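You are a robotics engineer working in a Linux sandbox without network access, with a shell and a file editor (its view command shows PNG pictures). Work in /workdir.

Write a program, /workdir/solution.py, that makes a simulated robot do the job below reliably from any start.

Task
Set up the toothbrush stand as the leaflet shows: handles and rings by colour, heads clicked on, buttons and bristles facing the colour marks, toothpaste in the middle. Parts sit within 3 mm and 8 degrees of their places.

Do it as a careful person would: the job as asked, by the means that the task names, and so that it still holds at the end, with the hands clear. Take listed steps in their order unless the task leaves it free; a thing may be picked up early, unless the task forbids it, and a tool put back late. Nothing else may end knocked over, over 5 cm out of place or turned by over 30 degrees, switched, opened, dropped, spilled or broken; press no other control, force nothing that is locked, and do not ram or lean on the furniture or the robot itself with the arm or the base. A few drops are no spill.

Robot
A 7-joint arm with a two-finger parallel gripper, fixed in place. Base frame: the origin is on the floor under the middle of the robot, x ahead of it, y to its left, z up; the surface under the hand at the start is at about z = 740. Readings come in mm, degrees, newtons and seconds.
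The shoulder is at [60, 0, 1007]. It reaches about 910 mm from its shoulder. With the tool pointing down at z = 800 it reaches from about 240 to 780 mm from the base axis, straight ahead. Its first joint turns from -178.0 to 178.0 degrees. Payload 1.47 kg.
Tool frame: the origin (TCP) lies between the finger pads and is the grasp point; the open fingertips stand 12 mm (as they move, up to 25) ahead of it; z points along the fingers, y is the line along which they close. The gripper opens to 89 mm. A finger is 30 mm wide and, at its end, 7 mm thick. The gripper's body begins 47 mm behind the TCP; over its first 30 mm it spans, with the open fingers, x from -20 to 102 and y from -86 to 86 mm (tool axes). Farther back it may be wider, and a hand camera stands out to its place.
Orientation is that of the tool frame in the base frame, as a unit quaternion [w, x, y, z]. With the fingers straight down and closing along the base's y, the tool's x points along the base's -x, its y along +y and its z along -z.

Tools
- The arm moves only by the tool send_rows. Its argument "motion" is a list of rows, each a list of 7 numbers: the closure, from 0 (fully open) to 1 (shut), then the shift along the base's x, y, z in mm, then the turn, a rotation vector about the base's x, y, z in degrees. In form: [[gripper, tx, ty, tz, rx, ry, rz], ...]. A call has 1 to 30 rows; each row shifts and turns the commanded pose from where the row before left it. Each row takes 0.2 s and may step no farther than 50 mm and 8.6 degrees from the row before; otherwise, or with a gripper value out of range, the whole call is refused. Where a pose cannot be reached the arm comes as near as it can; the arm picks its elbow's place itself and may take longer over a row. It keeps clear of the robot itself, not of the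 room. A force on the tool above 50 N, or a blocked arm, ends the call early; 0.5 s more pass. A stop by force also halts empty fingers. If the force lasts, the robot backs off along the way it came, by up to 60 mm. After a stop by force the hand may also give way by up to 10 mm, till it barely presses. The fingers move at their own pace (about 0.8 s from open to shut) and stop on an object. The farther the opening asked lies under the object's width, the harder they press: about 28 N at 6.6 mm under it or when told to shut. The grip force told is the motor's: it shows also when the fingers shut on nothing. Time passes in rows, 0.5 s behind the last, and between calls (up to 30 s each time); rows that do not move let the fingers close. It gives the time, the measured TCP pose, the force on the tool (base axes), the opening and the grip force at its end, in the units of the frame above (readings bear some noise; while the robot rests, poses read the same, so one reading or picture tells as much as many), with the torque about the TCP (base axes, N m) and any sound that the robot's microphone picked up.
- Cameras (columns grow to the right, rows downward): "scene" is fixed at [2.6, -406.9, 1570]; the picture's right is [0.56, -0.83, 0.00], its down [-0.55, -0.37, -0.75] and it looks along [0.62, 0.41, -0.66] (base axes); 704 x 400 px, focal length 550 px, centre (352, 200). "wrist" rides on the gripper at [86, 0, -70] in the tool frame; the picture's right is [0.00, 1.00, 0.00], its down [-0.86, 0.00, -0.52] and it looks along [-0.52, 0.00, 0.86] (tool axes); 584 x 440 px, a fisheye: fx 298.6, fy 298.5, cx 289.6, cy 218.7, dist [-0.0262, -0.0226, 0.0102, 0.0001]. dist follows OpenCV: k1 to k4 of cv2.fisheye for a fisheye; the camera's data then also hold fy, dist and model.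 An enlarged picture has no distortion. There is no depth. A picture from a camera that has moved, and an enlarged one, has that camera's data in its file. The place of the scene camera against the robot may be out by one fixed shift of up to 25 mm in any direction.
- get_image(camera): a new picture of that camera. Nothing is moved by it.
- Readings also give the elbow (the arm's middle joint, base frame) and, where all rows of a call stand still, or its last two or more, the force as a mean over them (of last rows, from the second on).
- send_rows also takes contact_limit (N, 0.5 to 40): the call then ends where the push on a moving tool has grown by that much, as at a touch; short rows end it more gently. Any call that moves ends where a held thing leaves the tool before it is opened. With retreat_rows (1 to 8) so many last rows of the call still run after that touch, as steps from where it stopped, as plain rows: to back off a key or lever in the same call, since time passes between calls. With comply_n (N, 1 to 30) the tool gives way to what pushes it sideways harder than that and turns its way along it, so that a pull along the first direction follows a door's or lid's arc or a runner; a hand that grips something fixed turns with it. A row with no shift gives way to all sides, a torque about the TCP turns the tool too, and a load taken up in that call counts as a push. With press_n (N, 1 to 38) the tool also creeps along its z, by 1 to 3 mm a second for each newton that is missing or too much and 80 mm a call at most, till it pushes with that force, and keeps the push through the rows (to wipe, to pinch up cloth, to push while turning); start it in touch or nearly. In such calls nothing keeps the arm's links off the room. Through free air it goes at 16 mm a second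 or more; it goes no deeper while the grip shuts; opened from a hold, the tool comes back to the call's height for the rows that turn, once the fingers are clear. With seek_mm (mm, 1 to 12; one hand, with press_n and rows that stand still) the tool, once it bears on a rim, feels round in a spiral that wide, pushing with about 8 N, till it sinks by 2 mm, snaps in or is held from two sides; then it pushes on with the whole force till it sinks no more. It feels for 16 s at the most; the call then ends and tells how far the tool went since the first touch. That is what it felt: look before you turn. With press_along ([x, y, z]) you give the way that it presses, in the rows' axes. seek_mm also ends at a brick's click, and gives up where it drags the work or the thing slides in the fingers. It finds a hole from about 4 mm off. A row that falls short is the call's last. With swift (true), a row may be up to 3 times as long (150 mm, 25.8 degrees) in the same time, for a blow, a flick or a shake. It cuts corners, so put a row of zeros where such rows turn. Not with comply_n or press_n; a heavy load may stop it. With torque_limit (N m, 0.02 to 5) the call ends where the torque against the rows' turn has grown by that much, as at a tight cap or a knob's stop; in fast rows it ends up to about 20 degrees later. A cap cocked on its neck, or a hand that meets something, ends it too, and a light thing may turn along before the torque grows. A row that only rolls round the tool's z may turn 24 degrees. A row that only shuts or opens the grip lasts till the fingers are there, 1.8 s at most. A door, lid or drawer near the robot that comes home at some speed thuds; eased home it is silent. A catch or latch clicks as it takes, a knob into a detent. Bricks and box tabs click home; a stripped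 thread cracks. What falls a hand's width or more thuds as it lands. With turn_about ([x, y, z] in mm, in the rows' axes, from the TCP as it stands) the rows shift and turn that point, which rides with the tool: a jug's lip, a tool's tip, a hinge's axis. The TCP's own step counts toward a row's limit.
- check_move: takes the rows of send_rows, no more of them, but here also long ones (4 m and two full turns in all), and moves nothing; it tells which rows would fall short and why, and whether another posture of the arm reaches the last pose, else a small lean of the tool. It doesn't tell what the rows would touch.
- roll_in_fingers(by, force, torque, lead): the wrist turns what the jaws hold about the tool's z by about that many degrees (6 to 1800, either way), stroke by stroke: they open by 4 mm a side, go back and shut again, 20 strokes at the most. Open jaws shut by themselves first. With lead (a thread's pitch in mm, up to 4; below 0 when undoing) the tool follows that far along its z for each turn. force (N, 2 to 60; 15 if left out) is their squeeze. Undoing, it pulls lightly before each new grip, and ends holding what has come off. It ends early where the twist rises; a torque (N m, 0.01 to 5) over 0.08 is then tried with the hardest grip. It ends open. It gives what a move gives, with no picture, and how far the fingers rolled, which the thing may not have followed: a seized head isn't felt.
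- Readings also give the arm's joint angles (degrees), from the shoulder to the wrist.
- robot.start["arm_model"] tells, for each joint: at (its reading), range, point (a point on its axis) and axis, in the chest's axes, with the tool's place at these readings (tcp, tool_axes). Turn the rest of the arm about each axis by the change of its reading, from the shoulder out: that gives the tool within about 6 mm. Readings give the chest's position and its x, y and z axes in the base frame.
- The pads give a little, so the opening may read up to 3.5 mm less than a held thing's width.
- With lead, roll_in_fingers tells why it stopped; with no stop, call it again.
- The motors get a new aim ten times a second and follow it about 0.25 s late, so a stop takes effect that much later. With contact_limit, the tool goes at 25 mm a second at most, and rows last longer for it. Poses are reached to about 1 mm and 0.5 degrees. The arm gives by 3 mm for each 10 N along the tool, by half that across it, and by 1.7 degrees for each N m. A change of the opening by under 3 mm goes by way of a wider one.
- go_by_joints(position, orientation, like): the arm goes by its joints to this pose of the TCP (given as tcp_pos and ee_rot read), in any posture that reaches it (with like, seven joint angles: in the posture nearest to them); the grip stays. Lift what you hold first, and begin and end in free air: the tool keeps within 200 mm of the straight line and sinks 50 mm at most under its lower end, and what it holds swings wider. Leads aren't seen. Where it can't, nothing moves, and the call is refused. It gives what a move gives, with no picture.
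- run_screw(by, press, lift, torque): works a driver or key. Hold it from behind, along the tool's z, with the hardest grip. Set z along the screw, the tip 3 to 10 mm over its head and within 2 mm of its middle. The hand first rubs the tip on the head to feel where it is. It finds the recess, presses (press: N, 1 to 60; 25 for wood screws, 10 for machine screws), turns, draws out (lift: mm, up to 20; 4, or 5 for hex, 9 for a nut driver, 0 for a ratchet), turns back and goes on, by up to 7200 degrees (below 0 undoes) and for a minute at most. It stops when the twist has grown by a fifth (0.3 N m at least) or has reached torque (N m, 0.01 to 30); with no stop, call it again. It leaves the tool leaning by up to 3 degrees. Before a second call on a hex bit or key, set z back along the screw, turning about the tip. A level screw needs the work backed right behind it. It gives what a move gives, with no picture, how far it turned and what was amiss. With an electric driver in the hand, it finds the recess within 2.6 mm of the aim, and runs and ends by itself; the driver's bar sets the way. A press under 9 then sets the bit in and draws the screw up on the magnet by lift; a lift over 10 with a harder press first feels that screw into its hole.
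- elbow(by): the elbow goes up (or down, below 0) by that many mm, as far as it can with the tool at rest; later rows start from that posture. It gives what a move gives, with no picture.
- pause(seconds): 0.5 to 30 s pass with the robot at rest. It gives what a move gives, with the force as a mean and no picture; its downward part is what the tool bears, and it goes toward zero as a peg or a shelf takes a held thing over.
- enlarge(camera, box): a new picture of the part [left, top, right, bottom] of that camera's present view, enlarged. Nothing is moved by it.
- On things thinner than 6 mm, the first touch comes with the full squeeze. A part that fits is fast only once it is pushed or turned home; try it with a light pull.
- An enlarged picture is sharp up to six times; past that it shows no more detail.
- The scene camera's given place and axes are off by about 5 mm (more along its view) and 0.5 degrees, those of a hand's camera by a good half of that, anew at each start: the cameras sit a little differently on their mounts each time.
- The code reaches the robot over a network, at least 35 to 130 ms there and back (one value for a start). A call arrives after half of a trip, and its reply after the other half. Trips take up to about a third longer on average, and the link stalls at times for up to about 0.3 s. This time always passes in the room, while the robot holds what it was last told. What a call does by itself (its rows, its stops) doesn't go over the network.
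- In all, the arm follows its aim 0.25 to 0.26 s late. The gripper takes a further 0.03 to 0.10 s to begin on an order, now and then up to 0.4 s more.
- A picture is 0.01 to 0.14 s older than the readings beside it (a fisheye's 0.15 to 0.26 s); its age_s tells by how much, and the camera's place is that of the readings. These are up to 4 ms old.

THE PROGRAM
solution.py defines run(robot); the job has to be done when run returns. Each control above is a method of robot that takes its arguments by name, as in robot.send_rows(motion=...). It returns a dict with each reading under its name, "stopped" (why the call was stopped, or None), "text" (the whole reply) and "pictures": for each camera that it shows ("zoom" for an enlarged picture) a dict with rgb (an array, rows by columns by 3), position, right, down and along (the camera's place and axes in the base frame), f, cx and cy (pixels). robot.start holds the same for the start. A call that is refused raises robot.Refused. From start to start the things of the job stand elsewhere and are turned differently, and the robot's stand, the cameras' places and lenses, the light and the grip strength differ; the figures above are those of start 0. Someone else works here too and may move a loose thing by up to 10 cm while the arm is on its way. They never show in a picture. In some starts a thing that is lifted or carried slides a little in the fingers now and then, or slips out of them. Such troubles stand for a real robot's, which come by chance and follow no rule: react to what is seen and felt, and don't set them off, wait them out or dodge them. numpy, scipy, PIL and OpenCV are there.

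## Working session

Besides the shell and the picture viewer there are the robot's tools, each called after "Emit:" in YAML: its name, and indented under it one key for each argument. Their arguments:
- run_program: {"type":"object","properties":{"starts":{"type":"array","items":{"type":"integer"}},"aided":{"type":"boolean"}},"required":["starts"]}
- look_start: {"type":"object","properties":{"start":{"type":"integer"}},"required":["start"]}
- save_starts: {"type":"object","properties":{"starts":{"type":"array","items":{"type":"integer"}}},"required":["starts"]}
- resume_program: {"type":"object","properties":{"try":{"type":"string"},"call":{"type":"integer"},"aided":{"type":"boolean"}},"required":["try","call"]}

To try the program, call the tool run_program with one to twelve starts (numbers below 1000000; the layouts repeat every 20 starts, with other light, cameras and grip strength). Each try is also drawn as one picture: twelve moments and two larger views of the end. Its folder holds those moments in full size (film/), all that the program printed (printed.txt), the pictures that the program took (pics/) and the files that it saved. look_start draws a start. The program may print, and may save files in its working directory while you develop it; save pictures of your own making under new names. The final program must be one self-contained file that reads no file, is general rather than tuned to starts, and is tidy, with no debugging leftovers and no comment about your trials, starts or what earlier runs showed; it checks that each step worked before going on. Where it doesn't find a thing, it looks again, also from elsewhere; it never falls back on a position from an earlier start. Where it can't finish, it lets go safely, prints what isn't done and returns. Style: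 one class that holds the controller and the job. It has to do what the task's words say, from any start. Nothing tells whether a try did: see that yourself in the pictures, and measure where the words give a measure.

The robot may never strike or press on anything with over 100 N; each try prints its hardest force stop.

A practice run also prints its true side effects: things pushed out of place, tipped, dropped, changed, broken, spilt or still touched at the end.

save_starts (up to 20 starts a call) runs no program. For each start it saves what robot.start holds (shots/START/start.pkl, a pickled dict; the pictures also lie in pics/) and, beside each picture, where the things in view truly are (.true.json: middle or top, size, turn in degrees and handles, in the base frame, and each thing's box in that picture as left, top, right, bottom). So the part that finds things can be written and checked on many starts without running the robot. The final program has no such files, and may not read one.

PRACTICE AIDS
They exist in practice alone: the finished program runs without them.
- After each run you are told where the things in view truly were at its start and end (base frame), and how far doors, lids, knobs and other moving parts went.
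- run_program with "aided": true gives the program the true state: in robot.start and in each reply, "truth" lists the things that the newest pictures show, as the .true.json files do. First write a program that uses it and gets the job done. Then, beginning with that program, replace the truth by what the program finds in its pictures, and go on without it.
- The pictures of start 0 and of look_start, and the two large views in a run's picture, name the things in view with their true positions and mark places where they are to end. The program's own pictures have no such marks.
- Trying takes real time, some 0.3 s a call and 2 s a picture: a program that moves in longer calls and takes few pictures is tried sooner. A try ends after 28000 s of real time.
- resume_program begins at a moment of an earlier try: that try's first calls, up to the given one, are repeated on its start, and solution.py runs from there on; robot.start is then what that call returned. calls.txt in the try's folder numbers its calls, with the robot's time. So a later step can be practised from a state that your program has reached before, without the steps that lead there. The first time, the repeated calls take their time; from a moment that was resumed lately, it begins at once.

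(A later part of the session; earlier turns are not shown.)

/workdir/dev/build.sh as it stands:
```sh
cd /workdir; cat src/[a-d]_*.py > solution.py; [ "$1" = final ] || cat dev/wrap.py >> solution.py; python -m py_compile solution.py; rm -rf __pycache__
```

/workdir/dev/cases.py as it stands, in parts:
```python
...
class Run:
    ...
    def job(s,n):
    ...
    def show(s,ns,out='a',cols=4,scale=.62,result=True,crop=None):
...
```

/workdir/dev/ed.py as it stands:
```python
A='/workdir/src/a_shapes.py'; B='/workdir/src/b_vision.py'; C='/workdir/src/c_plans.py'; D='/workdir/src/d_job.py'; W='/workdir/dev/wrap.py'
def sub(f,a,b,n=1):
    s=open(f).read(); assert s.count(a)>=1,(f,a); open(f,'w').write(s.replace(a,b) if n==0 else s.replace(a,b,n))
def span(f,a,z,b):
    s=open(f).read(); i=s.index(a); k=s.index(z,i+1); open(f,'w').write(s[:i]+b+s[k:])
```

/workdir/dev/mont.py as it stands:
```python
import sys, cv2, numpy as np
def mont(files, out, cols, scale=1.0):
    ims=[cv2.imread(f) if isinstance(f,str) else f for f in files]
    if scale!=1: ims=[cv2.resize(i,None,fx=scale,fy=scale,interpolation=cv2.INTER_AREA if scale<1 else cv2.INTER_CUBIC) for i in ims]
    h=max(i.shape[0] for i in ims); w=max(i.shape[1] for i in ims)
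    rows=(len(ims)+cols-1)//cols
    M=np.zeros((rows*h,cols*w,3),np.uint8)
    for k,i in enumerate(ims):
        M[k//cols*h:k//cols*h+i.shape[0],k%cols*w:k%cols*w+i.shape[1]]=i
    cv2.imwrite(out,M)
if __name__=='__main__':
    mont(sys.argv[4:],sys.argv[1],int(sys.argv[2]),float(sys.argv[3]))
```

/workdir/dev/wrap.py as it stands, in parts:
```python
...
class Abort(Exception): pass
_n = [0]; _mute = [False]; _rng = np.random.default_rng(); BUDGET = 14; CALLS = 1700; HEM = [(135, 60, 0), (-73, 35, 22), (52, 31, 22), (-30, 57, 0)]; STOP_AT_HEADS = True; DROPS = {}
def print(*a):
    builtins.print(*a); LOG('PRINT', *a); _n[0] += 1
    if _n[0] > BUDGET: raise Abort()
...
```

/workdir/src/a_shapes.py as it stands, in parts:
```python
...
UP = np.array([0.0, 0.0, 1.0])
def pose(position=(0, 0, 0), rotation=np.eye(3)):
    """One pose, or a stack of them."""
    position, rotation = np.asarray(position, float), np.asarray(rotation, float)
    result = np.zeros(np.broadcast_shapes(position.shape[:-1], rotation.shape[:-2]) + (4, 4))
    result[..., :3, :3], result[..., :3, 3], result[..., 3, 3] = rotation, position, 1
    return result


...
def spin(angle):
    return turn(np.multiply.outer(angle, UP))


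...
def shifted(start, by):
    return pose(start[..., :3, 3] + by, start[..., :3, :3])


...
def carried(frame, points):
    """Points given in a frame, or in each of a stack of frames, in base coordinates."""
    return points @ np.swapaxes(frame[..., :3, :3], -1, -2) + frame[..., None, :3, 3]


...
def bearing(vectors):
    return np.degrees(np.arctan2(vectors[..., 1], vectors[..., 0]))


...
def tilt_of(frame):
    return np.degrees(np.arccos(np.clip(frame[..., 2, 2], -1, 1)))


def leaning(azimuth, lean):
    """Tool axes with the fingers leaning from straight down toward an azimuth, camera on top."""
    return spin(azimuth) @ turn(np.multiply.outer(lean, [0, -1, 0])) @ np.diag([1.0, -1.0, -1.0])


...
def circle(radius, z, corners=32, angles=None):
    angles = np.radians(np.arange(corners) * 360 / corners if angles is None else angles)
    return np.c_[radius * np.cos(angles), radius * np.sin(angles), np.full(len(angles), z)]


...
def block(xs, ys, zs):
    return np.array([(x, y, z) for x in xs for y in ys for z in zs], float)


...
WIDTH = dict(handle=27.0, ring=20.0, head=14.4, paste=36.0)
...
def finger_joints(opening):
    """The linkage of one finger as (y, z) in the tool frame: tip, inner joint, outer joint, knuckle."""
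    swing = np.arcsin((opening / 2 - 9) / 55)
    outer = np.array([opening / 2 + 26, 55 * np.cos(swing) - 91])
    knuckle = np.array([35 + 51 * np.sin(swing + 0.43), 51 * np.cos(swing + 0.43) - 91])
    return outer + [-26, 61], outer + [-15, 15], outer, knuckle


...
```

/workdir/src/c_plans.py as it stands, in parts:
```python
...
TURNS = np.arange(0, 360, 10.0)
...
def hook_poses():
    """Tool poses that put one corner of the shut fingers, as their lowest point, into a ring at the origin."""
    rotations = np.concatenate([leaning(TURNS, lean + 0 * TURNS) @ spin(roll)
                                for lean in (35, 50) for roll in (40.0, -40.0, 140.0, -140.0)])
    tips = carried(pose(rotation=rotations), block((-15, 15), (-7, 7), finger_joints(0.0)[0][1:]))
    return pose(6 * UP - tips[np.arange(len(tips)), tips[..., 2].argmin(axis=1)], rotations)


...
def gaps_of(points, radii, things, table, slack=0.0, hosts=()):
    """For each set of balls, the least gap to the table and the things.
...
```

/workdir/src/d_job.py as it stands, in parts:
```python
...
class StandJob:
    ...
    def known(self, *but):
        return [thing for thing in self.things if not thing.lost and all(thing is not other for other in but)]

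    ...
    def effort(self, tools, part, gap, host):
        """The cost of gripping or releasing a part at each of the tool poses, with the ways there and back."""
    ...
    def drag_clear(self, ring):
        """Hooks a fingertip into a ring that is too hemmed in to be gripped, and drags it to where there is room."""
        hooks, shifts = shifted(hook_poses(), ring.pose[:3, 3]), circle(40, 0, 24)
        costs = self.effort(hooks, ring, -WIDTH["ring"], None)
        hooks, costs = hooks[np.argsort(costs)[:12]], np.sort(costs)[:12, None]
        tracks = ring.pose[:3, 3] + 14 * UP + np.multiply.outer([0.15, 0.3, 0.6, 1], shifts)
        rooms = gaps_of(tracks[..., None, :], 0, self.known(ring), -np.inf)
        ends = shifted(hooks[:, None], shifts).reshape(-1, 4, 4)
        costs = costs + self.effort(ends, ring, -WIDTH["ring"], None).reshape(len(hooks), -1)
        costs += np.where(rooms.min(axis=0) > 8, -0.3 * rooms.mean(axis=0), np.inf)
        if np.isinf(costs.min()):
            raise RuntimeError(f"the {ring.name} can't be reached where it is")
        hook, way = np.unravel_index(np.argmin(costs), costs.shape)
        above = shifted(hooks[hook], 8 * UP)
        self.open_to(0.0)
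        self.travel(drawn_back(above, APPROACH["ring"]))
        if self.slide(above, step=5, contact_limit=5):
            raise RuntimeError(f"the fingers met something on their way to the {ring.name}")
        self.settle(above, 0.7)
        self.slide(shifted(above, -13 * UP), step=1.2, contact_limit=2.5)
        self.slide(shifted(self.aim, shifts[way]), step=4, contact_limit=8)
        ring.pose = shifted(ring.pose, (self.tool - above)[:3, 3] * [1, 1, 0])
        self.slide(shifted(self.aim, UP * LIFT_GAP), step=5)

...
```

```bash
cd /workdir; export OMP_NUM_THREADS=1 OPENBLAS_NUM_THREADS=1; sh dev/build.sh; cat dev/common.py | head -30; cat > /tmp/t.py <<'E'
exec(open('/workdir/dev/cases.py').read())
r=Run('025_start32'); j,ring,V,c=r.job(209); ring.pose=c['result']
print('stand',j.stand.pose[:3,3],bearing(j.stand.pose[:3,0]),'ring in stand',(np.linalg.inv(j.stand.pose)@ring.pose)[:3,3])
def hp(lean,roll):
    rotations = leaning(TURNS, lean + 0 * TURNS) @ spin(float(roll))
    tips = carried(pose(rotation=rotations), block((-15, 15), (-7, 7), finger_joints(0.0)[0][1:]))
    return pose(6 * UP - tips[np.arange(len(tips)), tips[..., 2].argmin(axis=1)], rotations)
for lean in (20,28,35,42,50,60):
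    row=[]
    for roll in (25,40,55,-25,-40,-55,125,140,155,-125,-140,-155):
        hooks=shifted(hp(lean,roll),ring.pose[:3,3]); c=j.effort(hooks,ring,-20,None); row.append(c.min())
    print(lean,np.round(row,1))
shifts=circle(40,0,24)
tracks = ring.pose[:3, 3] + 14 * UP + np.multiply.outer([0.15, 0.3, 0.6, 1], shifts)
rooms = gaps_of(tracks[..., None, :], 0, j.known(ring), -np.inf)
print(rooms.min(axis=0))
E
timeout 300 python /tmp/t.py
```

```text
import pickle,glob,time,sys,os
sys.path.insert(0,'/workdir/dev')
for _f in sorted(glob.glob('/workdir/src/[a-d]_*.py')): exec(compile(open(_f).read(),_f,'exec'))
from mont import mont
np.set_printoptions(precision=2,suppress=True,linewidth=170)
def qR(q): return Rotation.from_quat([q[1],q[2],q[3],q[0]]).as_matrix()
def oldview(p,neutral,mount=np.zeros(6)):
    v=new_view(p,neutral,pose(p['tcp'],qR(p['rot'])),p['opening']); aim_view(v,mount); return v
def overlay(v,things,others=()):
    im=v.picture['rgb'][...,::-1].copy()
    for t in things:
        pts,n,c=outline(v,t,[o for o in others if o is not t])
        for u in project(v,pts): cv2.circle(im,tuple(np.round(u*16).astype(int)),14,(0,255,255) if t.kind!='stand' else (255,255,0),-1,cv2.LINE_AA,4)
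    return im
def wire(v,things):
    im=v.picture['rgb'][...,::-1].copy(); num,dr=draw(v,things)
    own=np.array([id(o)%9973+1 for o,*_ in dr]+[0])[num].astype(np.float32)
    im[cv2.morphologyEx(own,cv2.MORPH_GRADIENT,np.ones((2,2)))>0]=(0,255,255); return im
stand [660.75   3.12 740.  ] 179.3632013550623 ring in stand [-29.66  55.98  -0.  ]
20 [inf 3.3 inf inf inf inf inf inf inf inf 2.8 inf]
28 [inf inf inf inf inf inf inf inf inf inf inf inf]
35 [inf inf inf inf inf inf inf inf inf inf inf inf]
42 [inf inf inf inf inf inf inf inf inf inf inf inf]
50 [inf inf inf inf inf inf inf inf inf inf inf inf]
60 [1.9 1.6 1.3 inf inf inf 8.6 inf inf 2.8 inf inf]
[10.54  0.2  -8.   -8.   -8.   -8.   -8.   -8.   -8.   -8.   -8.    1.06 11.05 12.6  14.04 15.27 16.21 16.79 16.98 16.76 16.14 15.18 13.92 12.47]
```

```bash
cd /workdir; export OMP_NUM_THREADS=1 OPENBLAS_NUM_THREADS=1; python - <<'E'
exec(open('/workdir/dev/ed.py').read())
sub(C, "for lean in (35, 50) for roll in", "for lean in (20, 35, 50, 60) for roll in")
sub(D, """        costs = self.effort(hooks, ring, -WIDTH["ring"], None)
""", """        costs = self.effort(hooks, ring, -WIDTH["ring"], None) + np.abs(tilt_of(hooks) - 138) / 10
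""")
sub(W, "STOP_AT_HEADS = True", "STOP_AT_HEADS = False")
sub(W, "HEM = [(135, 60, 0), (-73, 35, 22), (52, 31, 22), (-30, 57, 0)]", "HEM = [(52, 31, 22), (-30, 57, 0)]")
E
sh dev/build.sh
```

```text
(no output)
```

Emit:
run_program:
  starts: [32,31,44,46]
  aided: true

```text
start 32: the program ran to its end; ended at 1404 s after 808 calls; force stops 0; side effects: none; picture: runs/026_start32/film.png
truly, at the start (base frame, mm): toothbrush stand middle [661.0, 2.0, 766.0], turned 179.0 degrees; toothpaste dispenser middle [770.0, -298.0, 811.0], turned 86.0 degrees; red toothbrush handle middle [733.0, 136.0, 824.0], turned -63.0 degrees; red ring middle [583.0, -438.0, 744.0], turned -41.0 degrees; teal toothbrush handle middle [551.0, 184.0, 824.0], turned -90.0 degrees; teal ring middle [550.0, -289.0, 744.0], turned -43.0 degrees; purple toothbrush handle middle [701.0, 225.0, 824.0], turned -126.0 degrees; purple ring middle [588.0, -247.0, 744.0], turned 164.0 degrees; orange toothbrush handle middle [631.0, 162.0, 824.0], turned -113.0 degrees; orange ring middle [659.0, -133.0, 744.0], turned -117.0 degrees; brush head middle [649.0, -281.0, 786.0], turned -70.0 degrees; brush head middle [665.0, -324.0, 786.0], turned -70.0 degrees; brush head middle [681.0, -367.0, 786.0], turned -70.0 degrees; brush head middle [697.0, -410.0, 786.0], turned -70.0 degrees
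truly, at the end (base frame, mm): toothbrush stand middle [661.0, 3.0, 766.0], turned 179.0 degrees; toothpaste dispenser middle [660.0, 4.0, 833.0], turned 63.0 degrees; red toothbrush handle middle [789.0, 1.0, 846.0], turned 178.0 degrees; red ring middle [789.0, 2.0, 906.0], turned -112.0 degrees; teal toothbrush handle middle [727.0, 2.0, 846.0], turned -179.0 degrees; teal ring middle [727.0, 3.0, 906.0], turned 38.0 degrees; purple toothbrush handle middle [595.0, 3.0, 846.0], turned 178.0 degrees; purple ring middle [595.0, 3.0, 906.0], turned 167.0 degrees; orange toothbrush handle middle [533.0, 4.0, 846.0], turned 180.0 degrees; orange ring middle [533.0, 5.0, 906.0], turned -118.0 degrees; brush head middle [789.0, 3.0, 947.0], turned 179.0 degrees; brush head middle [727.0, 4.0, 947.0], turned 180.0 degrees; brush head middle [595.0, 5.0, 947.0], turned 179.0 degrees; brush head middle [533.0, 6.0, 947.0], turned 180.0 degrees
Setback: hemmed in on purpose.
Setback: the red handle isn't where it was.
Setback: hemmed in on purpose.
The stand is set up.

start 31: the program ran to its end; ended at 1559 s after 888 calls; force stops 0; side effects: none; picture: runs/026_start31/film.png
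truly, at the start (base frame, mm): toothbrush stand middle [752.0, 35.0, 766.0], turned 87.0 degrees; toothpaste dispenser middle [620.0, -135.0, 811.0], turned -50.0 degrees; red toothbrush handle middle [524.0, 339.0, 824.0], turned -95.0 degrees; red ring middle [484.0, -313.0, 744.0], turned 97.0 degrees; teal toothbrush handle middle [633.0, 146.0, 824.0], turned -90.0 degrees; teal ring middle [520.0, -26.0, 744.0], turned 91.0 degrees; purple toothbrush handle middle [598.0, 336.0, 824.0], turned -103.0 degrees; purple ring middle [446.0, -194.0, 744.0], turned 77.0 degrees; orange toothbrush handle middle [607.0, 98.0, 824.0], turned -87.0 degrees; orange ring middle [501.0, -216.0, 744.0], turned 154.0 degrees; brush head middle [699.0, -251.0, 786.0], turned -111.0 degrees; brush head middle [682.0, -294.0, 786.0], turned -111.0 degrees; brush head middle [666.0, -337.0, 786.0], turned -111.0 degrees; brush head middle [650.0, -380.0, 786.0], turned -111.0 degrees
truly, at the end (base frame, mm): toothbrush stand middle [752.0, 35.0, 766.0], turned 87.0 degrees; toothpaste dispenser middle [752.0, 35.0, 833.0], turned -81.0 degrees; red toothbrush handle middle [747.0, -93.0, 846.0], turned 88.0 degrees; red ring middle [746.0, -93.0, 906.0], turned 101.0 degrees; teal toothbrush handle middle [750.0, -31.0, 846.0], turned 87.0 degrees; teal ring middle [750.0, -31.0, 906.0], turned 66.0 degrees; purple toothbrush handle middle [755.0, 101.0, 846.0], turned 87.0 degrees; purple ring middle [755.0, 101.0, 906.0], turned 134.0 degrees; orange toothbrush handle middle [758.0, 163.0, 846.0], turned 87.0 degrees; orange ring middle [757.0, 163.0, 906.0], turned 50.0 degrees; brush head middle [760.0, 163.0, 947.0], turned 88.0 degrees; brush head middle [757.0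, 101.0, 947.0], turned 87.0 degrees; brush head middle [748.0, -93.0, 947.0], turned 87.0 degrees; brush head middle [751.0, -31.0, 947.0], turned 87.0 degrees; brush head rack middle [676.0, -316.0, 751.0], turned -111.0 degrees
Setback: hemmed in on purpose.
Setback: hemmed in on purpose.
The stand is set up.

start 44: the program ran to its end; ended at 1301 s after 724 calls; force stops 0; side effects: none; picture: runs/026_start44/film.png
truly, at the start (base frame, mm): toothbrush stand middle [651.0, -54.0, 766.0], turned -18.0 degrees; toothpaste dispenser middle [537.0, -211.0, 811.0], turned 137.0 degrees; red toothbrush handle middle [723.0, 113.0, 824.0], turned -56.0 degrees; red ring middle [484.0, -422.0, 744.0], turned -101.0 degrees; teal toothbrush handle middle [524.0, 94.0, 824.0], turned -129.0 degrees; teal ring middle [735.0, -318.0, 744.0], turned 69.0 degrees; purple toothbrush handle middle [846.0, 195.0, 824.0], turned -139.0 degrees; purple ring middle [432.0, -316.0, 744.0], turned -26.0 degrees; orange toothbrush handle middle [712.0, 177.0, 824.0], turned -58.0 degrees; orange ring middle [602.0, -237.0, 744.0], turned 91.0 degrees; brush head middle [618.0, -330.0, 786.0], turned -86.0 degrees; brush head middle [621.0, -376.0, 786.0], turned -86.0 degrees; brush head middle [623.0, -422.0, 786.0], turned -86.0 degrees; brush head middle [626.0, -468.0, 786.0], turned -86.0 degrees; brush head rack middle [624.0, -399.0, 751.0], turned -86.0 degrees
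truly, at the end (base frame, mm): toothbrush stand middle [651.0, -54.0, 766.0], turned -18.0 degrees; toothpaste dispenser middle [652.0, -54.0, 833.0], turned 177.0 degrees; red toothbrush handle middle [530.0, -14.0, 846.0], turned -20.0 degrees; red ring middle [530.0, -14.0, 906.0], turned -78.0 degrees; teal toothbrush handle middle [589.0, -33.0, 846.0], turned -19.0 degrees; teal ring middle [589.0, -33.0, 906.0], turned 72.0 degrees; purple toothbrush handle middle [714.0, -75.0, 846.0], turned -18.0 degrees; purple ring middle [714.0, -75.0, 906.0], turned -22.0 degrees; orange toothbrush handle middle [774.0, -93.0, 846.0], turned -20.0 degrees; orange ring middle [773.0, -93.0, 906.0], turned 13.0 degrees; brush head middle [773.0, -95.0, 947.0], turned -18.0 degrees; brush head middle [713.0, -76.0, 947.0], turned -18.0 degrees; brush head middle [588.0, -35.0, 947.0], turned -18.0 degrees; brush head middle [530.0, -16.0, 947.0], turned -19.0 degrees; brush head rack middle [624.0, -399.0, 751.0], turned -87.0 degrees
Setback: hemmed in on purpose.
Setback: the purple ring slipped out of the fingers.
Setback: the head sits too far askew in the fingers.
The stand is set up.

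start 46: the program ran to its end; ended at 1277 s after 794 calls; force stops 0; side effects: none; picture: runs/026_start46/film.png
truly, at the start (base frame, mm): toothbrush stand middle [717.0, 96.0, 766.0], turned -121.0 degrees; toothpaste dispenser middle [574.0, -164.0, 811.0], turned 1.0 degrees; red toothbrush handle middle [604.0, 422.0, 824.0], turned -109.0 degrees; red ring middle [592.0, -276.0, 744.0], turned 6.0 degrees; teal toothbrush handle middle [532.0, 367.0, 824.0], turned -70.0 degrees; teal ring middle [512.0, -59.0, 744.0], turned 31.0 degrees; purple toothbrush handle middle [615.0, 352.0, 824.0], turned -84.0 degrees; purple ring middle [473.0, -111.0, 744.0], turned 144.0 degrees; orange toothbrush handle middle [718.0, 378.0, 824.0], turned -42.0 degrees; orange ring middle [566.0, -105.0, 744.0], turned 106.0 degrees; brush head middle [685.0, -107.0, 786.0], turned -94.0 degrees; brush head middle [682.0, -153.0, 786.0], turned -94.0 degrees; brush head middle [679.0, -199.0, 786.0], turned -94.0 degrees; brush head middle [676.0, -245.0, 786.0], turned -94.0 degrees
truly, at the end (base frame, mm): toothbrush stand middle [717.0, 96.0, 766.0], turned -121.0 degrees; toothpaste dispenser middle [718.0, 96.0, 833.0], turned 35.0 degrees; red toothbrush handle middle [783.0, 205.0, 846.0], turned -120.0 degrees; red ring middle [782.0, 205.0, 906.0], turned 70.0 degrees; teal toothbrush handle middle [751.0, 153.0, 846.0], turned -121.0 degrees; teal ring middle [752.0, 153.0, 906.0], turned -81.0 degrees; purple toothbrush handle middle [684.0, 39.0, 846.0], turned -119.0 degrees; purple ring middle [684.0, 38.0, 906.0], turned 130.0 degrees; orange toothbrush handle middle [652.0, -15.0, 846.0], turned -123.0 degrees; orange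 ring middle [652.0, -15.0, 906.0], turned 113.0 degrees; brush head middle [650.0, -14.0, 947.0], turned -121.0 degrees; brush head middle [682.0, 40.0, 947.0], turned -122.0 degrees; brush head middle [750.0, 153.0, 947.0], turned -121.0 degrees; brush head middle [781.0, 206.0, 947.0], turned -121.0 degrees
Setback: hemmed in on purpose.
Setback: the red ring is nowhere to be seen.
Setback: the red handle isn't where it was.
Setback: hemmed in on purpose.
The stand is set up.
```

```bash
cd /workdir; for s in 32 46 44; do echo == $s; grep -v '^   \.' runs/026_start$s/log.txt | grep -B7 -A5 -E "PRINT Setback: the" | cut -c1-220; done
```

```text
== 32
S84 red ring  -1.00 False ?
S85 red ring propped 0.88 [608.6 -26.5 761. ] err [ 0.3  1.1 -0.5] yaw 0 tilt 6/0
M87 red ring  P67 f1823 ok q 0.89 0.77 moved [-0.3 -0.2 -1.4] [-2.9  2.8  0.1]  err [ 0.2  1.1 -1.9] yaw 0 tilt 3/0
M89 red ring  P68 f1823 ok q 0.89 0.83 moved [-0.2 -0.1  2.2] [-1.8  0.9  0. ]  err [0.  1.1 0.3] yaw 0 tilt 1/0
G 283 []
PLAN red ring to red handle lean 45 slant 0 cost 5.6 [788.7   3.  902.1]
M91 red ring  P70 f1823 ok q 0.97 0.76 moved [-0.6 -0.5 -1.8] [-1.9 -0.5 -0. ]  err [-0.6  0.8 -1.5] yaw 0 tilt 1/0
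PRINT Setback: the red handle isn't where it was.
M97 red handle on stand P72 f966 ok q 0.91 0.72 moved [ 0.4  0.7 -0. ] [-0.  -0.1 -0.6] faced err [ 1.2  2.1 -0.3] yaw -1 tilt 0/0
M99 red ring  P73 f1823 ok q 0.85 0.79 moved [-0.7 -0.2 -0. ] [ 0. -0. -0.]  err [0.4 0.7 0.5] yaw 0 tilt 0/0
G 312 []
PLAN red ring to red handle lean 25 slant 0 cost 1.7 [788.9   3.6 902. ]
M101 red ring  P75 f1823 ok q 0.88 0.70 moved [ 0.2  0.7 -0. ] [-0. -0.  0.]  err [0.6 1.4 0.5] yaw 0 tilt 0/0
== 46
PRINT Setback: hemmed in on purpose.
M90 red handle on stand P47 f965 ok q 0.90 0.69 moved [0.4 0.2 0. ] [ 0.   0.1 -0.1] faced err [-0.3  1.5 -0.2] yaw -0 tilt 0/0
S91 red ring  -1.00 False ?
S92 red ring  -1.00 False ?
S93 red ring propped -1.00 False ?
S94 red ring  -1.00 False ?
S95 red ring propped -1.00 False ?
PRINT Setback: the red ring is nowhere to be seen.
M97 red handle on stand P78 f966 ok q 0.91 0.70 moved [ 0.  -0.2 -0. ] [-0.1 -0.1  0.1] faced err [-0.4  1.3 -0.2] yaw -0 tilt 0/0
S98 red ring  -1.00 False ?
S99 red ring  -1.00 False ?
S100 red ring propped 0.86 [662.2  67.3 772.2] err [0.5 0.7 1.7] yaw 0 tilt 174/0
M102 red ring  P93 f1823 ok q 0.92 0.71 moved [-0.5  0.3 -3.8] [-3.   6.7  1.1]  err [ 0.5  1.2 -2. ] yaw 0 tilt 3/0
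M104 red ring  P94 f1826 ok q 0.90 0.80 moved [ 0.2 -0.2  2.2] [-1.1 -3.3 -0. ]  err [0.4 1.1 0.2] yaw 0 tilt 1/0
G 310 []
PLAN red ring to red handle lean 45 slant 0 cost 4.9 [782.1 206.2 902.1]
M106 red ring  P96 f1823 ok q 0.88 0.72 moved [ 0.2 -0.3 -1.4] [0.6 2.5 0. ]  err [ 0.9  0.7 -1.2] yaw 0 tilt 2/0
H108 red ring ['0.88', '0.89'] was err [-1.5  0.  -1.9] yaw 0 tilt 0/2 now err [ 0.4  1.  -1.8] yaw 0 tilt 0/2 host q0.00 err [-0.6  1.6 -0.3] yaw -0 tilt 0/0
PRINT Setback: the red handle isn't where it was.
M116 teal ring  P99 f1823 ok q 0.95 0.68 moved [-2.3 -2.3 -0. ] [-0. -0.  0.]  err [0.7 0.2 0.5] yaw 0 tilt 0/0
G 341 []
PLAN teal ring to teal handle lean 15 slant 0 cost 1.3 [750.1 153.3 902.1]
M118 teal ring  P101 f1823 ok q 0.57 0.69 moved [-0.5  0.5 -0. ] [ 0.  0. -0.]  err [0.2 0.7 0.5] yaw 0 tilt 0/0
HEM teal ring 28 [682.1 152.1 768. ]
== 44
M113 orange handle on stand P79 f1823 ok q 0.89 0.58 moved [0.2 0.1 0. ] [ 0.  -0.3  0.3] faced err [ 0.3  0.5 -0.3] yaw 1 tilt 0/0
M114 orange ring on handle P79 f1823 ok q 0.77 0.64 moved [0.2 0.  0.2] [-0.4  0.3 -0. ]  err [-0.5  1.2  0.7] yaw 0 tilt 0/180
FIT orange ring [0.2 0.2 0.  0. ]
M116 purple ring  P80 f1821 ok q 0.94 0.75 moved [ 3.2  2.3 -0. ] [0. 0. 0.]  err [0.4 0.6 0.5] yaw 0 tilt 0/0
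G 340 []
PLAN purple ring to purple handle lean 15 slant 0 cost 1.1 [713.5 -74.6 902.1]
M118 purple ring  P82 f1823 ok q 0.87 0.75 moved [-0.7 -0.1 -0. ] [-0. -0.  0.]  err [-0.2  0.5  0.5] yaw 0 tilt 0/0
PRINT Setback: the purple ring slipped out of the fingers.
M120 purple handle on stand P83 f961 ok q 0.90 0.74 moved [ 0.1 -0.1 -0.1] [-0.  -0.2  1. ] faced err [ 0.1  0.  -0.2] yaw -0 tilt 0/0
S121 purple ring  -1.00 False ?
S122 purple ring  0.86 [ 430.1 -315.7  740. ] err [0.1 0.3 0.5] yaw 0 tilt 0/0
M124 purple ring  P98 f1823 ok q 0.92 0.77 moved [ 0.5  0.6 -0. ] [ 0. -0.  0.]  err [0.6 1.  0.5] yaw 0 tilt 0/0
G 383 []
--
M242 red handle on stand P141 f964 ok q 0.89 0.68 moved [ 0.2 -0.6  0.1] [ 0.2 -0.1  0.1] faced err [ 0.3 -0.8 -0.2] yaw -0 tilt 0/0
FIT red handle [0.3 0.1 0.1 2.3]
M244 head on rack P142 f1823 ok q 0.75 0.57 moved [1.1 0.3 0. ] [ 0.   0.  -0.1] faced err [ 0.8  1.  -0.3] yaw 1 tilt 0/0
G 595 []
PLAN head to red handle lean 20 slant 0 cost 1.3 [530.6 -14.2 911.5]
M246 head on rack P144 f1518 ok q 0.73 0.16 moved [-1.6 -0.7 -0. ] [-0.1 -0.  -0.2] faced err [-0.8  0.4 -0.3] yaw 0 tilt 0/0
H248 head ['0.00', '0.00', '0.00', '0.00', '0.26', '0.00', '0.00', '0.00', '0.00', '0.28', '0.27', '0.00', '0.30'] was err [ 1.5  2.3 -2.9] yaw -0 tilt 0/3 now err [ 1.   1.8 -1.5] yaw -22 tilt 1/3 host q0.87 err [ 1.2 -
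PRINT Setback: the head sits too far askew in the fingers.
M263 red handle on stand P146 f1054 ok q 0.88 0.72 moved [-1.3 -0.2  0.1] [ 0.2  0.2 -0. ] faced err [ 0.2 -0.6 -0.2] yaw -0 tilt 0/0
M265 head  P147 f1823 ok q 0.85 0.32 moved [-0.6  0.7 -0. ] [-0.   0.  20.8] faced err [-0.2  1.1 -0.3] yaw -0 tilt 0/0
PLAN head to red handle lean 20 slant 0 cost 1.7 [530.4 -14.4 911.5]
M267 red handle on stand P148 f1058 ok q 0.88 0.71 moved [ 0.3 -0.1 -0. ] [-0.1 -0.   0.1] faced err [ 0.5 -0.7 -0.2] yaw -0 tilt 0/0
FIT red handle [0.5 0.1 0.4 2.2]
```

```bash
cd /workdir; export OMP_NUM_THREADS=1 OPENBLAS_NUM_THREADS=1; grep -v '^   \.' runs/026_start44/log.txt | grep -E "^H" | cut -c1-330 | tail -14; cat > /tmp/t.py <<'E'
exec(open('/workdir/dev/cases.py').read())
r=Run('026_start44')
for n in range(246,263):
    c=r.C[n]; print(n,c['what'],c['thing'],c['held'],c.get('ok'))
r.show([246,248,252,257,260,261],cols=3,scale=.8)
r=Run('026_start46')
for n in range(107,113):
    c=r.C[n]; print(n,c['what'],c['thing'],c['held'],c.get('ok'))
r.show([108,110],out='b',cols=2,scale=1)
E
timeout 300 python /tmp/t.py
```

```text
H145 teal ring ['0.40', '0.41'] was err [ 0.4  1.7 -0.6] yaw 0 tilt 1/1 now err [ 0.3  1.6 -0.5] yaw 0 tilt 1/1 host q0.91 err [ 0.6 -0.4 -0.3] yaw -1 tilt 0/0
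H156 red ring ['0.59'] was err [-0.1  1.3  0.4] yaw 0 tilt 1/1 now err [ 0.6  1.2 -0.3] yaw 0 tilt 1/1 host q0.90 err [ 0.7 -0.8 -0.3] yaw -0 tilt 0/0
H159 red ring ['0.60'] was err [ 0.9  0.2 -0.4] yaw 0 tilt 1/1 now err [ 0.7  0.6 -0.1] yaw 0 tilt 1/1 host q0.90 err [ 0.5 -0.6 -0.3] yaw -0 tilt 0/0
H179 head ['0.52', '0.51', '0.26', '0.26', '0.54'] was err [-0.7 -0.6 -1.1] yaw -1 tilt 0/0 now err [-1.2  0.3 -1.7] yaw -0 tilt 1/0 host q0.82 err [ 0.5  0.2 -0.2] yaw 1 tilt 0/0
H186 head ['0.51', '0.50', '0.27', '0.00', '0.53'] was err [-1.2  0.4 -1.1] yaw -0 tilt 1/0 now err [-1.5  0.7 -1. ] yaw -0 tilt 0/0 host q0.83 err [ 0.4  0.4 -0.2] yaw 1 tilt 0/0
H202 head ['0.50', '0.48', '0.00', '0.00', '0.54'] was err [-1.6 -1.   0.1] yaw 1 tilt 0/1 now err [-1.5  0.7 -1.2] yaw 0 tilt 1/1 host q0.77 err [ 0.1  0.5 -0.2] yaw 0 tilt 0/0
H209 head ['0.46', '0.45', '0.45', '0.00', '0.48'] was err [-0.9  1.1 -1.8] yaw -1 tilt 0/1 now err [-0.9  1.1 -2.2] yaw -1 tilt 1/1 host q0.78 err [ 0.5  0.1 -0.2] yaw 0 tilt 0/0
H225 head ['0.50', '0.49', '0.00', '0.00', '0.52'] was err [-1.2 -0.7 -1.2] yaw 0 tilt 0/1 now err [-1.1  0.6 -2.3] yaw -0 tilt 2/1 host q0.78 err [ 0.1 -0.4 -0.3] yaw -1 tilt 0/0
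H232 head ['0.50', '0.49', '0.00', '0.00', '0.53'] was err [-1.2  0.8 -1.8] yaw -0 tilt 0/1 now err [-1.2  0.9 -1.6] yaw -0 tilt 0/1 host q0.78 err [ 0.3 -0.2 -0.2] yaw -1 tilt 0/0
H248 head ['0.00', '0.00', '0.00', '0.00', '0.26', '0.00', '0.00', '0.00', '0.00', '0.28', '0.27', '0.00', '0.30'] was err [ 1.5  2.3 -2.9] yaw -0 tilt 0/3 now err [ 1.   1.8 -1.5] yaw -22 tilt 1/3 host q0.87 err [ 1.2 -0.2 -0.3] yaw -0 tilt 0/0
H275 head ['0.55', '0.58', '0.00', '0.00', '0.55'] was err [ 0.1  0.  -1. ] yaw -0 tilt 0/1 now err [-0.9 -0.6 -2.1] yaw 0 tilt 1/1 host q0.89 err [ 0.6  0.4 -0.3] yaw -0 tilt 0/0
H282 head ['0.53', '0.57', '0.00', '0.00', '0.54'] was err [-1.1  0.1 -1.7] yaw -0 tilt 1/1 now err [-0.8 -0.  -1.9] yaw 1 tilt 1/1 host q0.89 err [ 0.7  0.3 -0.3] yaw -0 tilt 0/0
H296 paste ['0.40', '0.39', '0.39', '0.36', '0.34'] was err [-0.5  0.3  1. ] yaw 0 tilt 0/1 now err [-0.5  0.3  1. ] yaw 0 tilt 0/1
H302 paste ['0.39', '0.40', '0.39', '0.37', '0.34'] was err [-0.4  0.2  0.6] yaw 0 tilt 0/1 now err [-0.4  0.2  0.6] yaw 0 tilt 0/1
246 measure 11 False 0.7437648875725069
247 view 1 False None
248 measure 11 True 0.0
249 measure 11 True 0.0
250 measure 11 True 0.0
251 measure 11 True 0.0
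252 measure 11 True 0.2618810344852085
253 measure 11 True 0.0
254 measure 11 True 0.0
255 measure 11 True 0.0
256 measure 11 True 0.0
257 measure 11 True 0.2767573541159367
258 measure 11 True 0.27312348493913013
259 measure 11 True 0.0
260 measure 11 True 0.3041496369614423
261 measure 2 False 0.8806168064834629
262 view 1 False None
107 view 1 False None
108 measure 12 True 0.8780512578115546
109 measure 12 True 0.8935895260983212
110 measure 2 False 0.01
111 view 1 False None
112 measure 12 True 0.88476614444949
```

View /workdir/view/a.png

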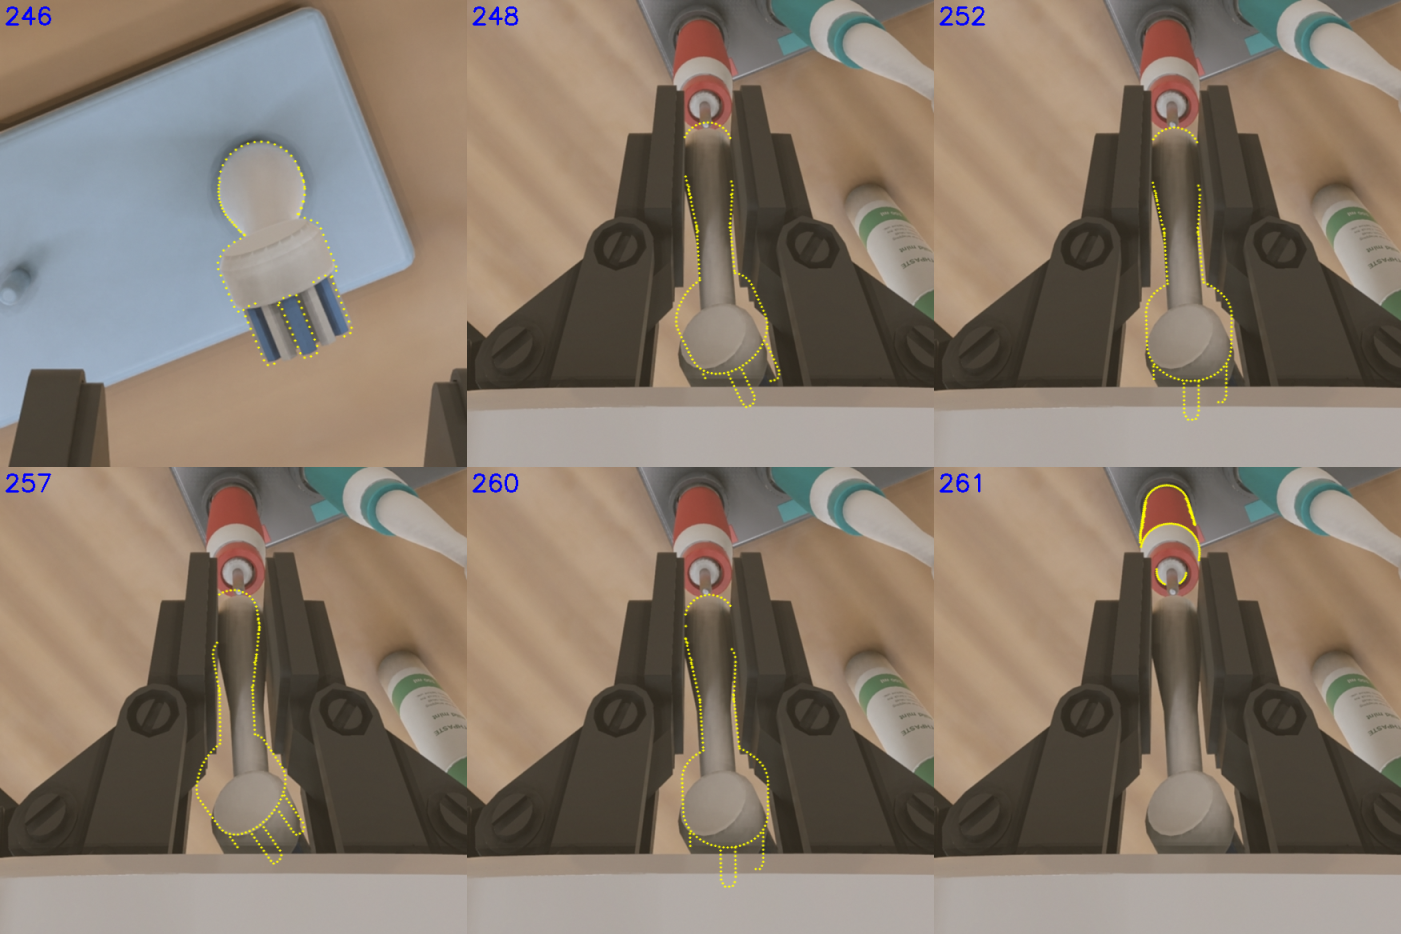

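View /workdir/view/b.png

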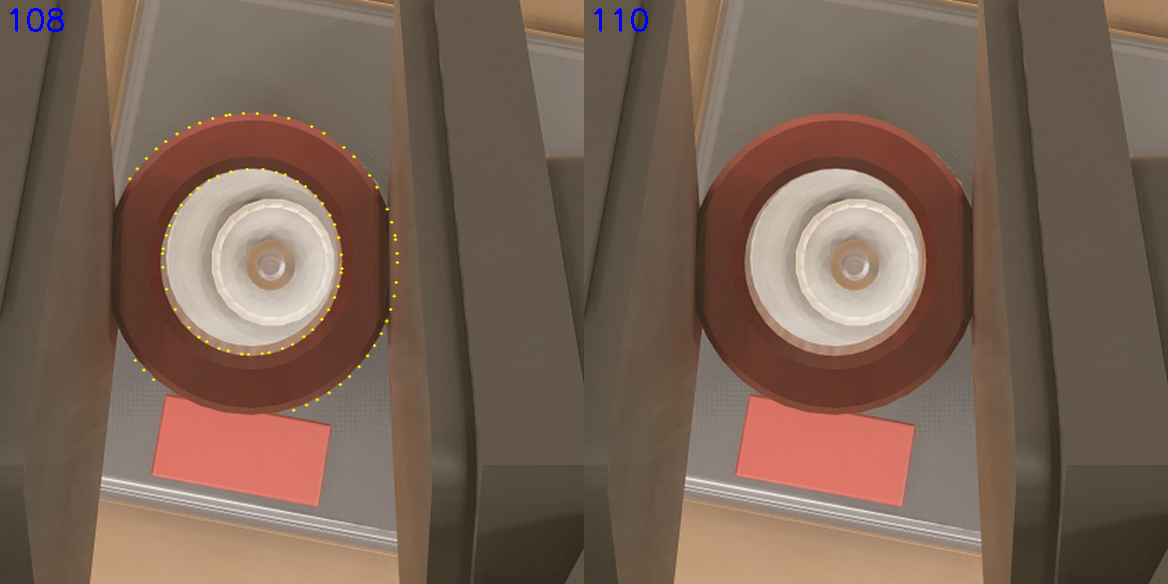

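```bash
cd /workdir; python - <<'E'
import glob,re,ast
rows=[]
for f in sorted(glob.glob('runs/0*/log.txt')):
    if int(f[5:8])<14: continue
    for l in open(f):
        m=re.match(r"H(\d+) head (\[.*?\]) was err (\[.*?\]) yaw (\S+) tilt (\S+) now err (\[.*?\]) yaw (\S+) tilt (\S+)",l)
        if m:
            sh=[float(x) for x in ast.literal_eval(m[2])]
            rows.append((f[5:-8],int(m[1]),sh,float(m[4]),float(m[7]),m[8],'host' in l))
print(len(rows))
import collections
print(collections.Counter(int(abs(r[3])) for r in rows if r[6]).most_common())
print(collections.Counter(int(abs(r[4])) for r in rows if r[6]).most_common())
for r in rows:
    if abs(r[3])>4 or abs(r[4])>3 or max(r[2][:4])<0.36: print(r)
E
```

```text
422
[(0, 165), (1, 107), (2, 19), (4, 6), (3, 4), (23, 4), (8, 3), (6, 2), (7, 2), (5, 1), (13, 1), (22, 1), (17, 1)]
[(0, 168), (1, 110), (2, 21), (4, 6), (3, 4), (23, 4), (6, 1), (5, 1), (22, 1)]
('015_start7', 213, [0.46, 0.52, 0.0, 0.0], -8.0, -6.0, '1/1', True)
('015_start7', 219, [0.5, 0.47, 0.46, 0.0], -6.0, -5.0, '0/1', True)
('015_start8', 195, [0.41, 0.43, 0.0, 0.0], -7.0, -4.0, '0/1', True)
('015_start8', 201, [0.43, 0.43, 0.0, 0.0], -5.0, -2.0, '0/0', True)
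('016_start11', 152, [0.79, 0.78, 0.77, 0.71, 0.79], 8.0, 1.0, '3/3', False)
('016_start11', 185, [0.78, 0.78], 11.0, 0.0, '0/0', False)
('016_start11', 204, [0.78, 0.8], 5.0, 1.0, '1/1', False)
('016_start12', 196, [0.63, 0.65, 0.27, 0.28, 0.66], 5.0, -0.0, '1/1', False)
('016_start12', 221, [0.76, 0.77], 13.0, 0.0, '1/1', True)
('016_start13', 157, [0.0, 0.0, 0.0, 0.0, 0.0], 23.0, 23.0, '0/6', True)
('016_start13', 164, [0.0, 0.0, 0.0, 0.0, 0.0], 23.0, 23.0, '0/6', True)
('016_start13', 171, [0.0, 0.0, 0.0, 0.0, 0.0], 23.0, 23.0, '0/6', True)
('016_start13', 178, [0.0, 0.0, 0.0, 0.0, 0.0], 23.0, 23.0, '0/6', True)
('016_start13', 185, [0.6, 0.68], 22.0, 1.0, '1/6', True)
('016_start13', 224, [0.74, 0.78], -6.0, -0.0, '1/1', False)
('016_start15', 170, [0.78, 0.78], -8.0, 0.0, '1/1', True)
('016_start15', 185, [0.78, 0.78], 7.0, -1.0, '1/0', True)
('016_start15', 200, [0.78, 0.78], 6.0, -1.0, '1/1', True)
('016_start4', 178, [0.65, 0.65], 8.0, 1.0, '1/0', True)
('019_start37', 215, [0.5, 0.44, 0.37, 0.35, 0.66], 12.0, 2.0, '0/1', False)
('019_start51', 190, [0.0, 0.0, 0.0, 0.0, 0.0, 0.0, 0.0, 0.0, 0.0, 0.0, 0.0, 0.0, 0.0], 72.0, 72.0, '0/64', False)
('019_start51', 204, [0.0, 0.0, 0.0, 0.0, 0.0, 0.0, 0.0, 0.0, 0.0, 0.0, 0.0, 0.0, 0.0], 71.0, 71.0, '0/72', False)
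('019_start51', 305, [0.61, 0.62, 0.59, 0.57, 0.68], 11.0, 1.0, '2/1', False)
('019_start51', 329, [0.59, 0.59, 0.57, 0.0, 0.64], 13.0, -2.0, '92/92', False)
('019_start51', 335, [0.55, 0.59], -13.0, -1.0, '90/90', False)
('019_start51', 338, [0.56, 0.57], -6.0, 0.0, '89/89', False)
('019_start51', 341, [0.54, 0.52, 0.28, 0.26, 0.57], -5.0, -0.0, '89/89', False)
('019_start51', 350, [0.29, 0.29, 0.0, 0.0, 0.0, 0.0, 0.0, 0.0, 0.0, 0.0, 0.0, 0.0, 0.3], -75.0, -11.0, '83/78', False)
('019_start53', 247, [0.71, 0.73], -25.0, -30.0, '90/89', False)
('019_start54', 232, [0.48, 0.55, 0.28, 0.29, 0.58], 0.0, -4.0, '1/1', True)
('019_start54', 239, [0.46, 0.31, 0.33, 0.33, 0.6], -4.0, -4.0, '0/1', True)
('020_start40', 256, [0.65, 0.66], -8.0, 1.0, '89/89', False)
('020_start40', 265, [0.66, 0.71], 155.0, -175.0, '90/90', False)
('020_start40', 274, [0.7, 0.71], 104.0, 120.0, '90/90', False)
('020_start40', 283, [0.68, 0.69], -4.0, 31.0, '91/90', False)
('020_start40', 292, [0.66, 0.68], 4.0, 11.0, '91/90', False)
('020_start40', 303, [0.71, 0.71], 159.0, 134.0, '90/90', False)
('020_start40', 312, [0.68, 0.69], 169.0, -143.0, '90/90', False)
('020_start41', 277, [0.0, 0.0, 0.0, 0.0, 0.27, 0.27, 0.28, 0.26, 0.0, 0.0, 0.0, 0.0, 0.28], 11.0, -3.0, '1/5', False)
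('020_start42', 193, [0.0, 0.0, 0.0, 0.0, 0.0, 0.0, 0.0, 0.0, 0.28, 0.27, 0.0, 0.0, 0.32], -17.0, 1.0, '5/4', True)
('020_start42', 208, [0.0, 0.0, 0.0, 0.0, 0.0, 0.0, 0.0, 0.0, 0.28, 0.0, 0.0, 0.0, 0.37], 1.0, -1.0, '2/5', True)
('020_start42', 223, [0.0, 0.0, 0.0, 0.0, 0.0, 0.0, 0.0, 0.0, 0.0, 0.29, 0.0, 0.0, 0.35], -1.0, 1.0, '2/4', True)
('020_start42', 238, [0.0, 0.0, 0.0, 0.0, 0.0, 0.0, 0.0, 0.0, 0.0, 0.3, 0.27, 0.28, 0.36], 1.0, 1.0, '2/2', True)
('020_start42', 253, [0.0, 0.0, 0.0, 0.0, 0.0, 0.0, 0.0, 0.0, 0.0, 0.28, 0.0, 0.26, 0.36], 1.0, -1.0, '4/4', True)
('020_start42', 363, [0.0, 0.28, 0.3, 0.3, 0.0, 0.0, 0.27, 0.27, 0.0, 0.0, 0.0, 0.0, 0.31], -179.0, -177.0, '0/4', False)
('020_start59', 218, [0.45, 0.47, 0.0, 0.0, 0.49], -1.0, 4.0, '2/1', True)
('020_start59', 225, [0.45, 0.46, 0.0, 0.0, 0.45], 4.0, 4.0, '1/2', True)
('020_start74', 237, [0.53, 0.57, 0.57, 0.58, 0.62], -5.0, -2.0, '0/1', False)
('020_start74', 269, [0.52, 0.5, 0.0, 0.0, 0.65], -10.0, -1.0, '3/0', False)
('022_start63', 214, [0.74, 0.74], 11.0, -3.0, '91/90', False)
('022_start63', 261, [0.32, 0.33, 0.33, 0.35, 0.0, 0.0, 0.0, 0.0, 0.0, 0.0, 0.0, 0.0, 0.33], -6.0, -2.0, '5/4', False)
('022_start63', 304, [0.77, 0.77], 150.0, -22.0, '90/89', False)
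('022_start65', 218, [0.46, 0.52, 0.0, 0.0, 0.54], 2.0, 4.0, '3/0', True)
('022_start68', 218, [0.73, 0.73], 71.0, 65.0, '90/90', False)
('022_start69', 325, [0.0, 0.0, 0.0, 0.0, 0.0, 0.0, 0.0, 0.0, 0.26, 0.0, 0.0, 0.26, 0.28], -17.0, -3.0, '1/5', False)
('022_start70', 220, [0.69, 0.69], 17.0, 42.0, '91/90', False)
('023_start34', 289, [0.72, 0.71, 0.31, 0.3, 0.7], -5.0, -1.0, '2/1', False)
('023_start49', 276, [0.28, 0.29, 0.26, 0.27, 0.27, 0.27, 0.0, 0.0, 0.0, 0.0, 0.0, 0.0, 0.3], 9.0, 5.0, '3/5', False)
('023_start69', 228, [0.0, 0.0, 0.0, 0.0, 0.0, 0.0, 0.0, 0.0, 0.0, 0.0, 0.0, 0.0, 0.0], -20.0, -20.0, '0/64', False)
('023_start69', 242, [0.0, 0.0, 0.0, 0.0, 0.0, 0.0, 0.0, 0.0, 0.0, 0.0, 0.0, 0.0, 0.0], -20.0, -20.0, '0/68', False)
('023_start69', 256, [0.0, 0.0, 0.0, 0.0, 0.0, 0.0, 0.0, 0.0, 0.0, 0.0, 0.0, 0.0, 0.0], -20.0, -20.0, '0/69', False)
('023_start69', 270, [0.0, 0.0, 0.0, 0.0, 0.0, 0.0, 0.0, 0.0, 0.0, 0.0, 0.0, 0.0, 0.0], -20.0, -20.0, '0/70', False)
('026_start44', 248, [0.0, 0.0, 0.0, 0.0, 0.26, 0.0, 0.0, 0.0, 0.0, 0.28, 0.27, 0.0, 0.3], -0.0, -22.0, '1/3', True)
```

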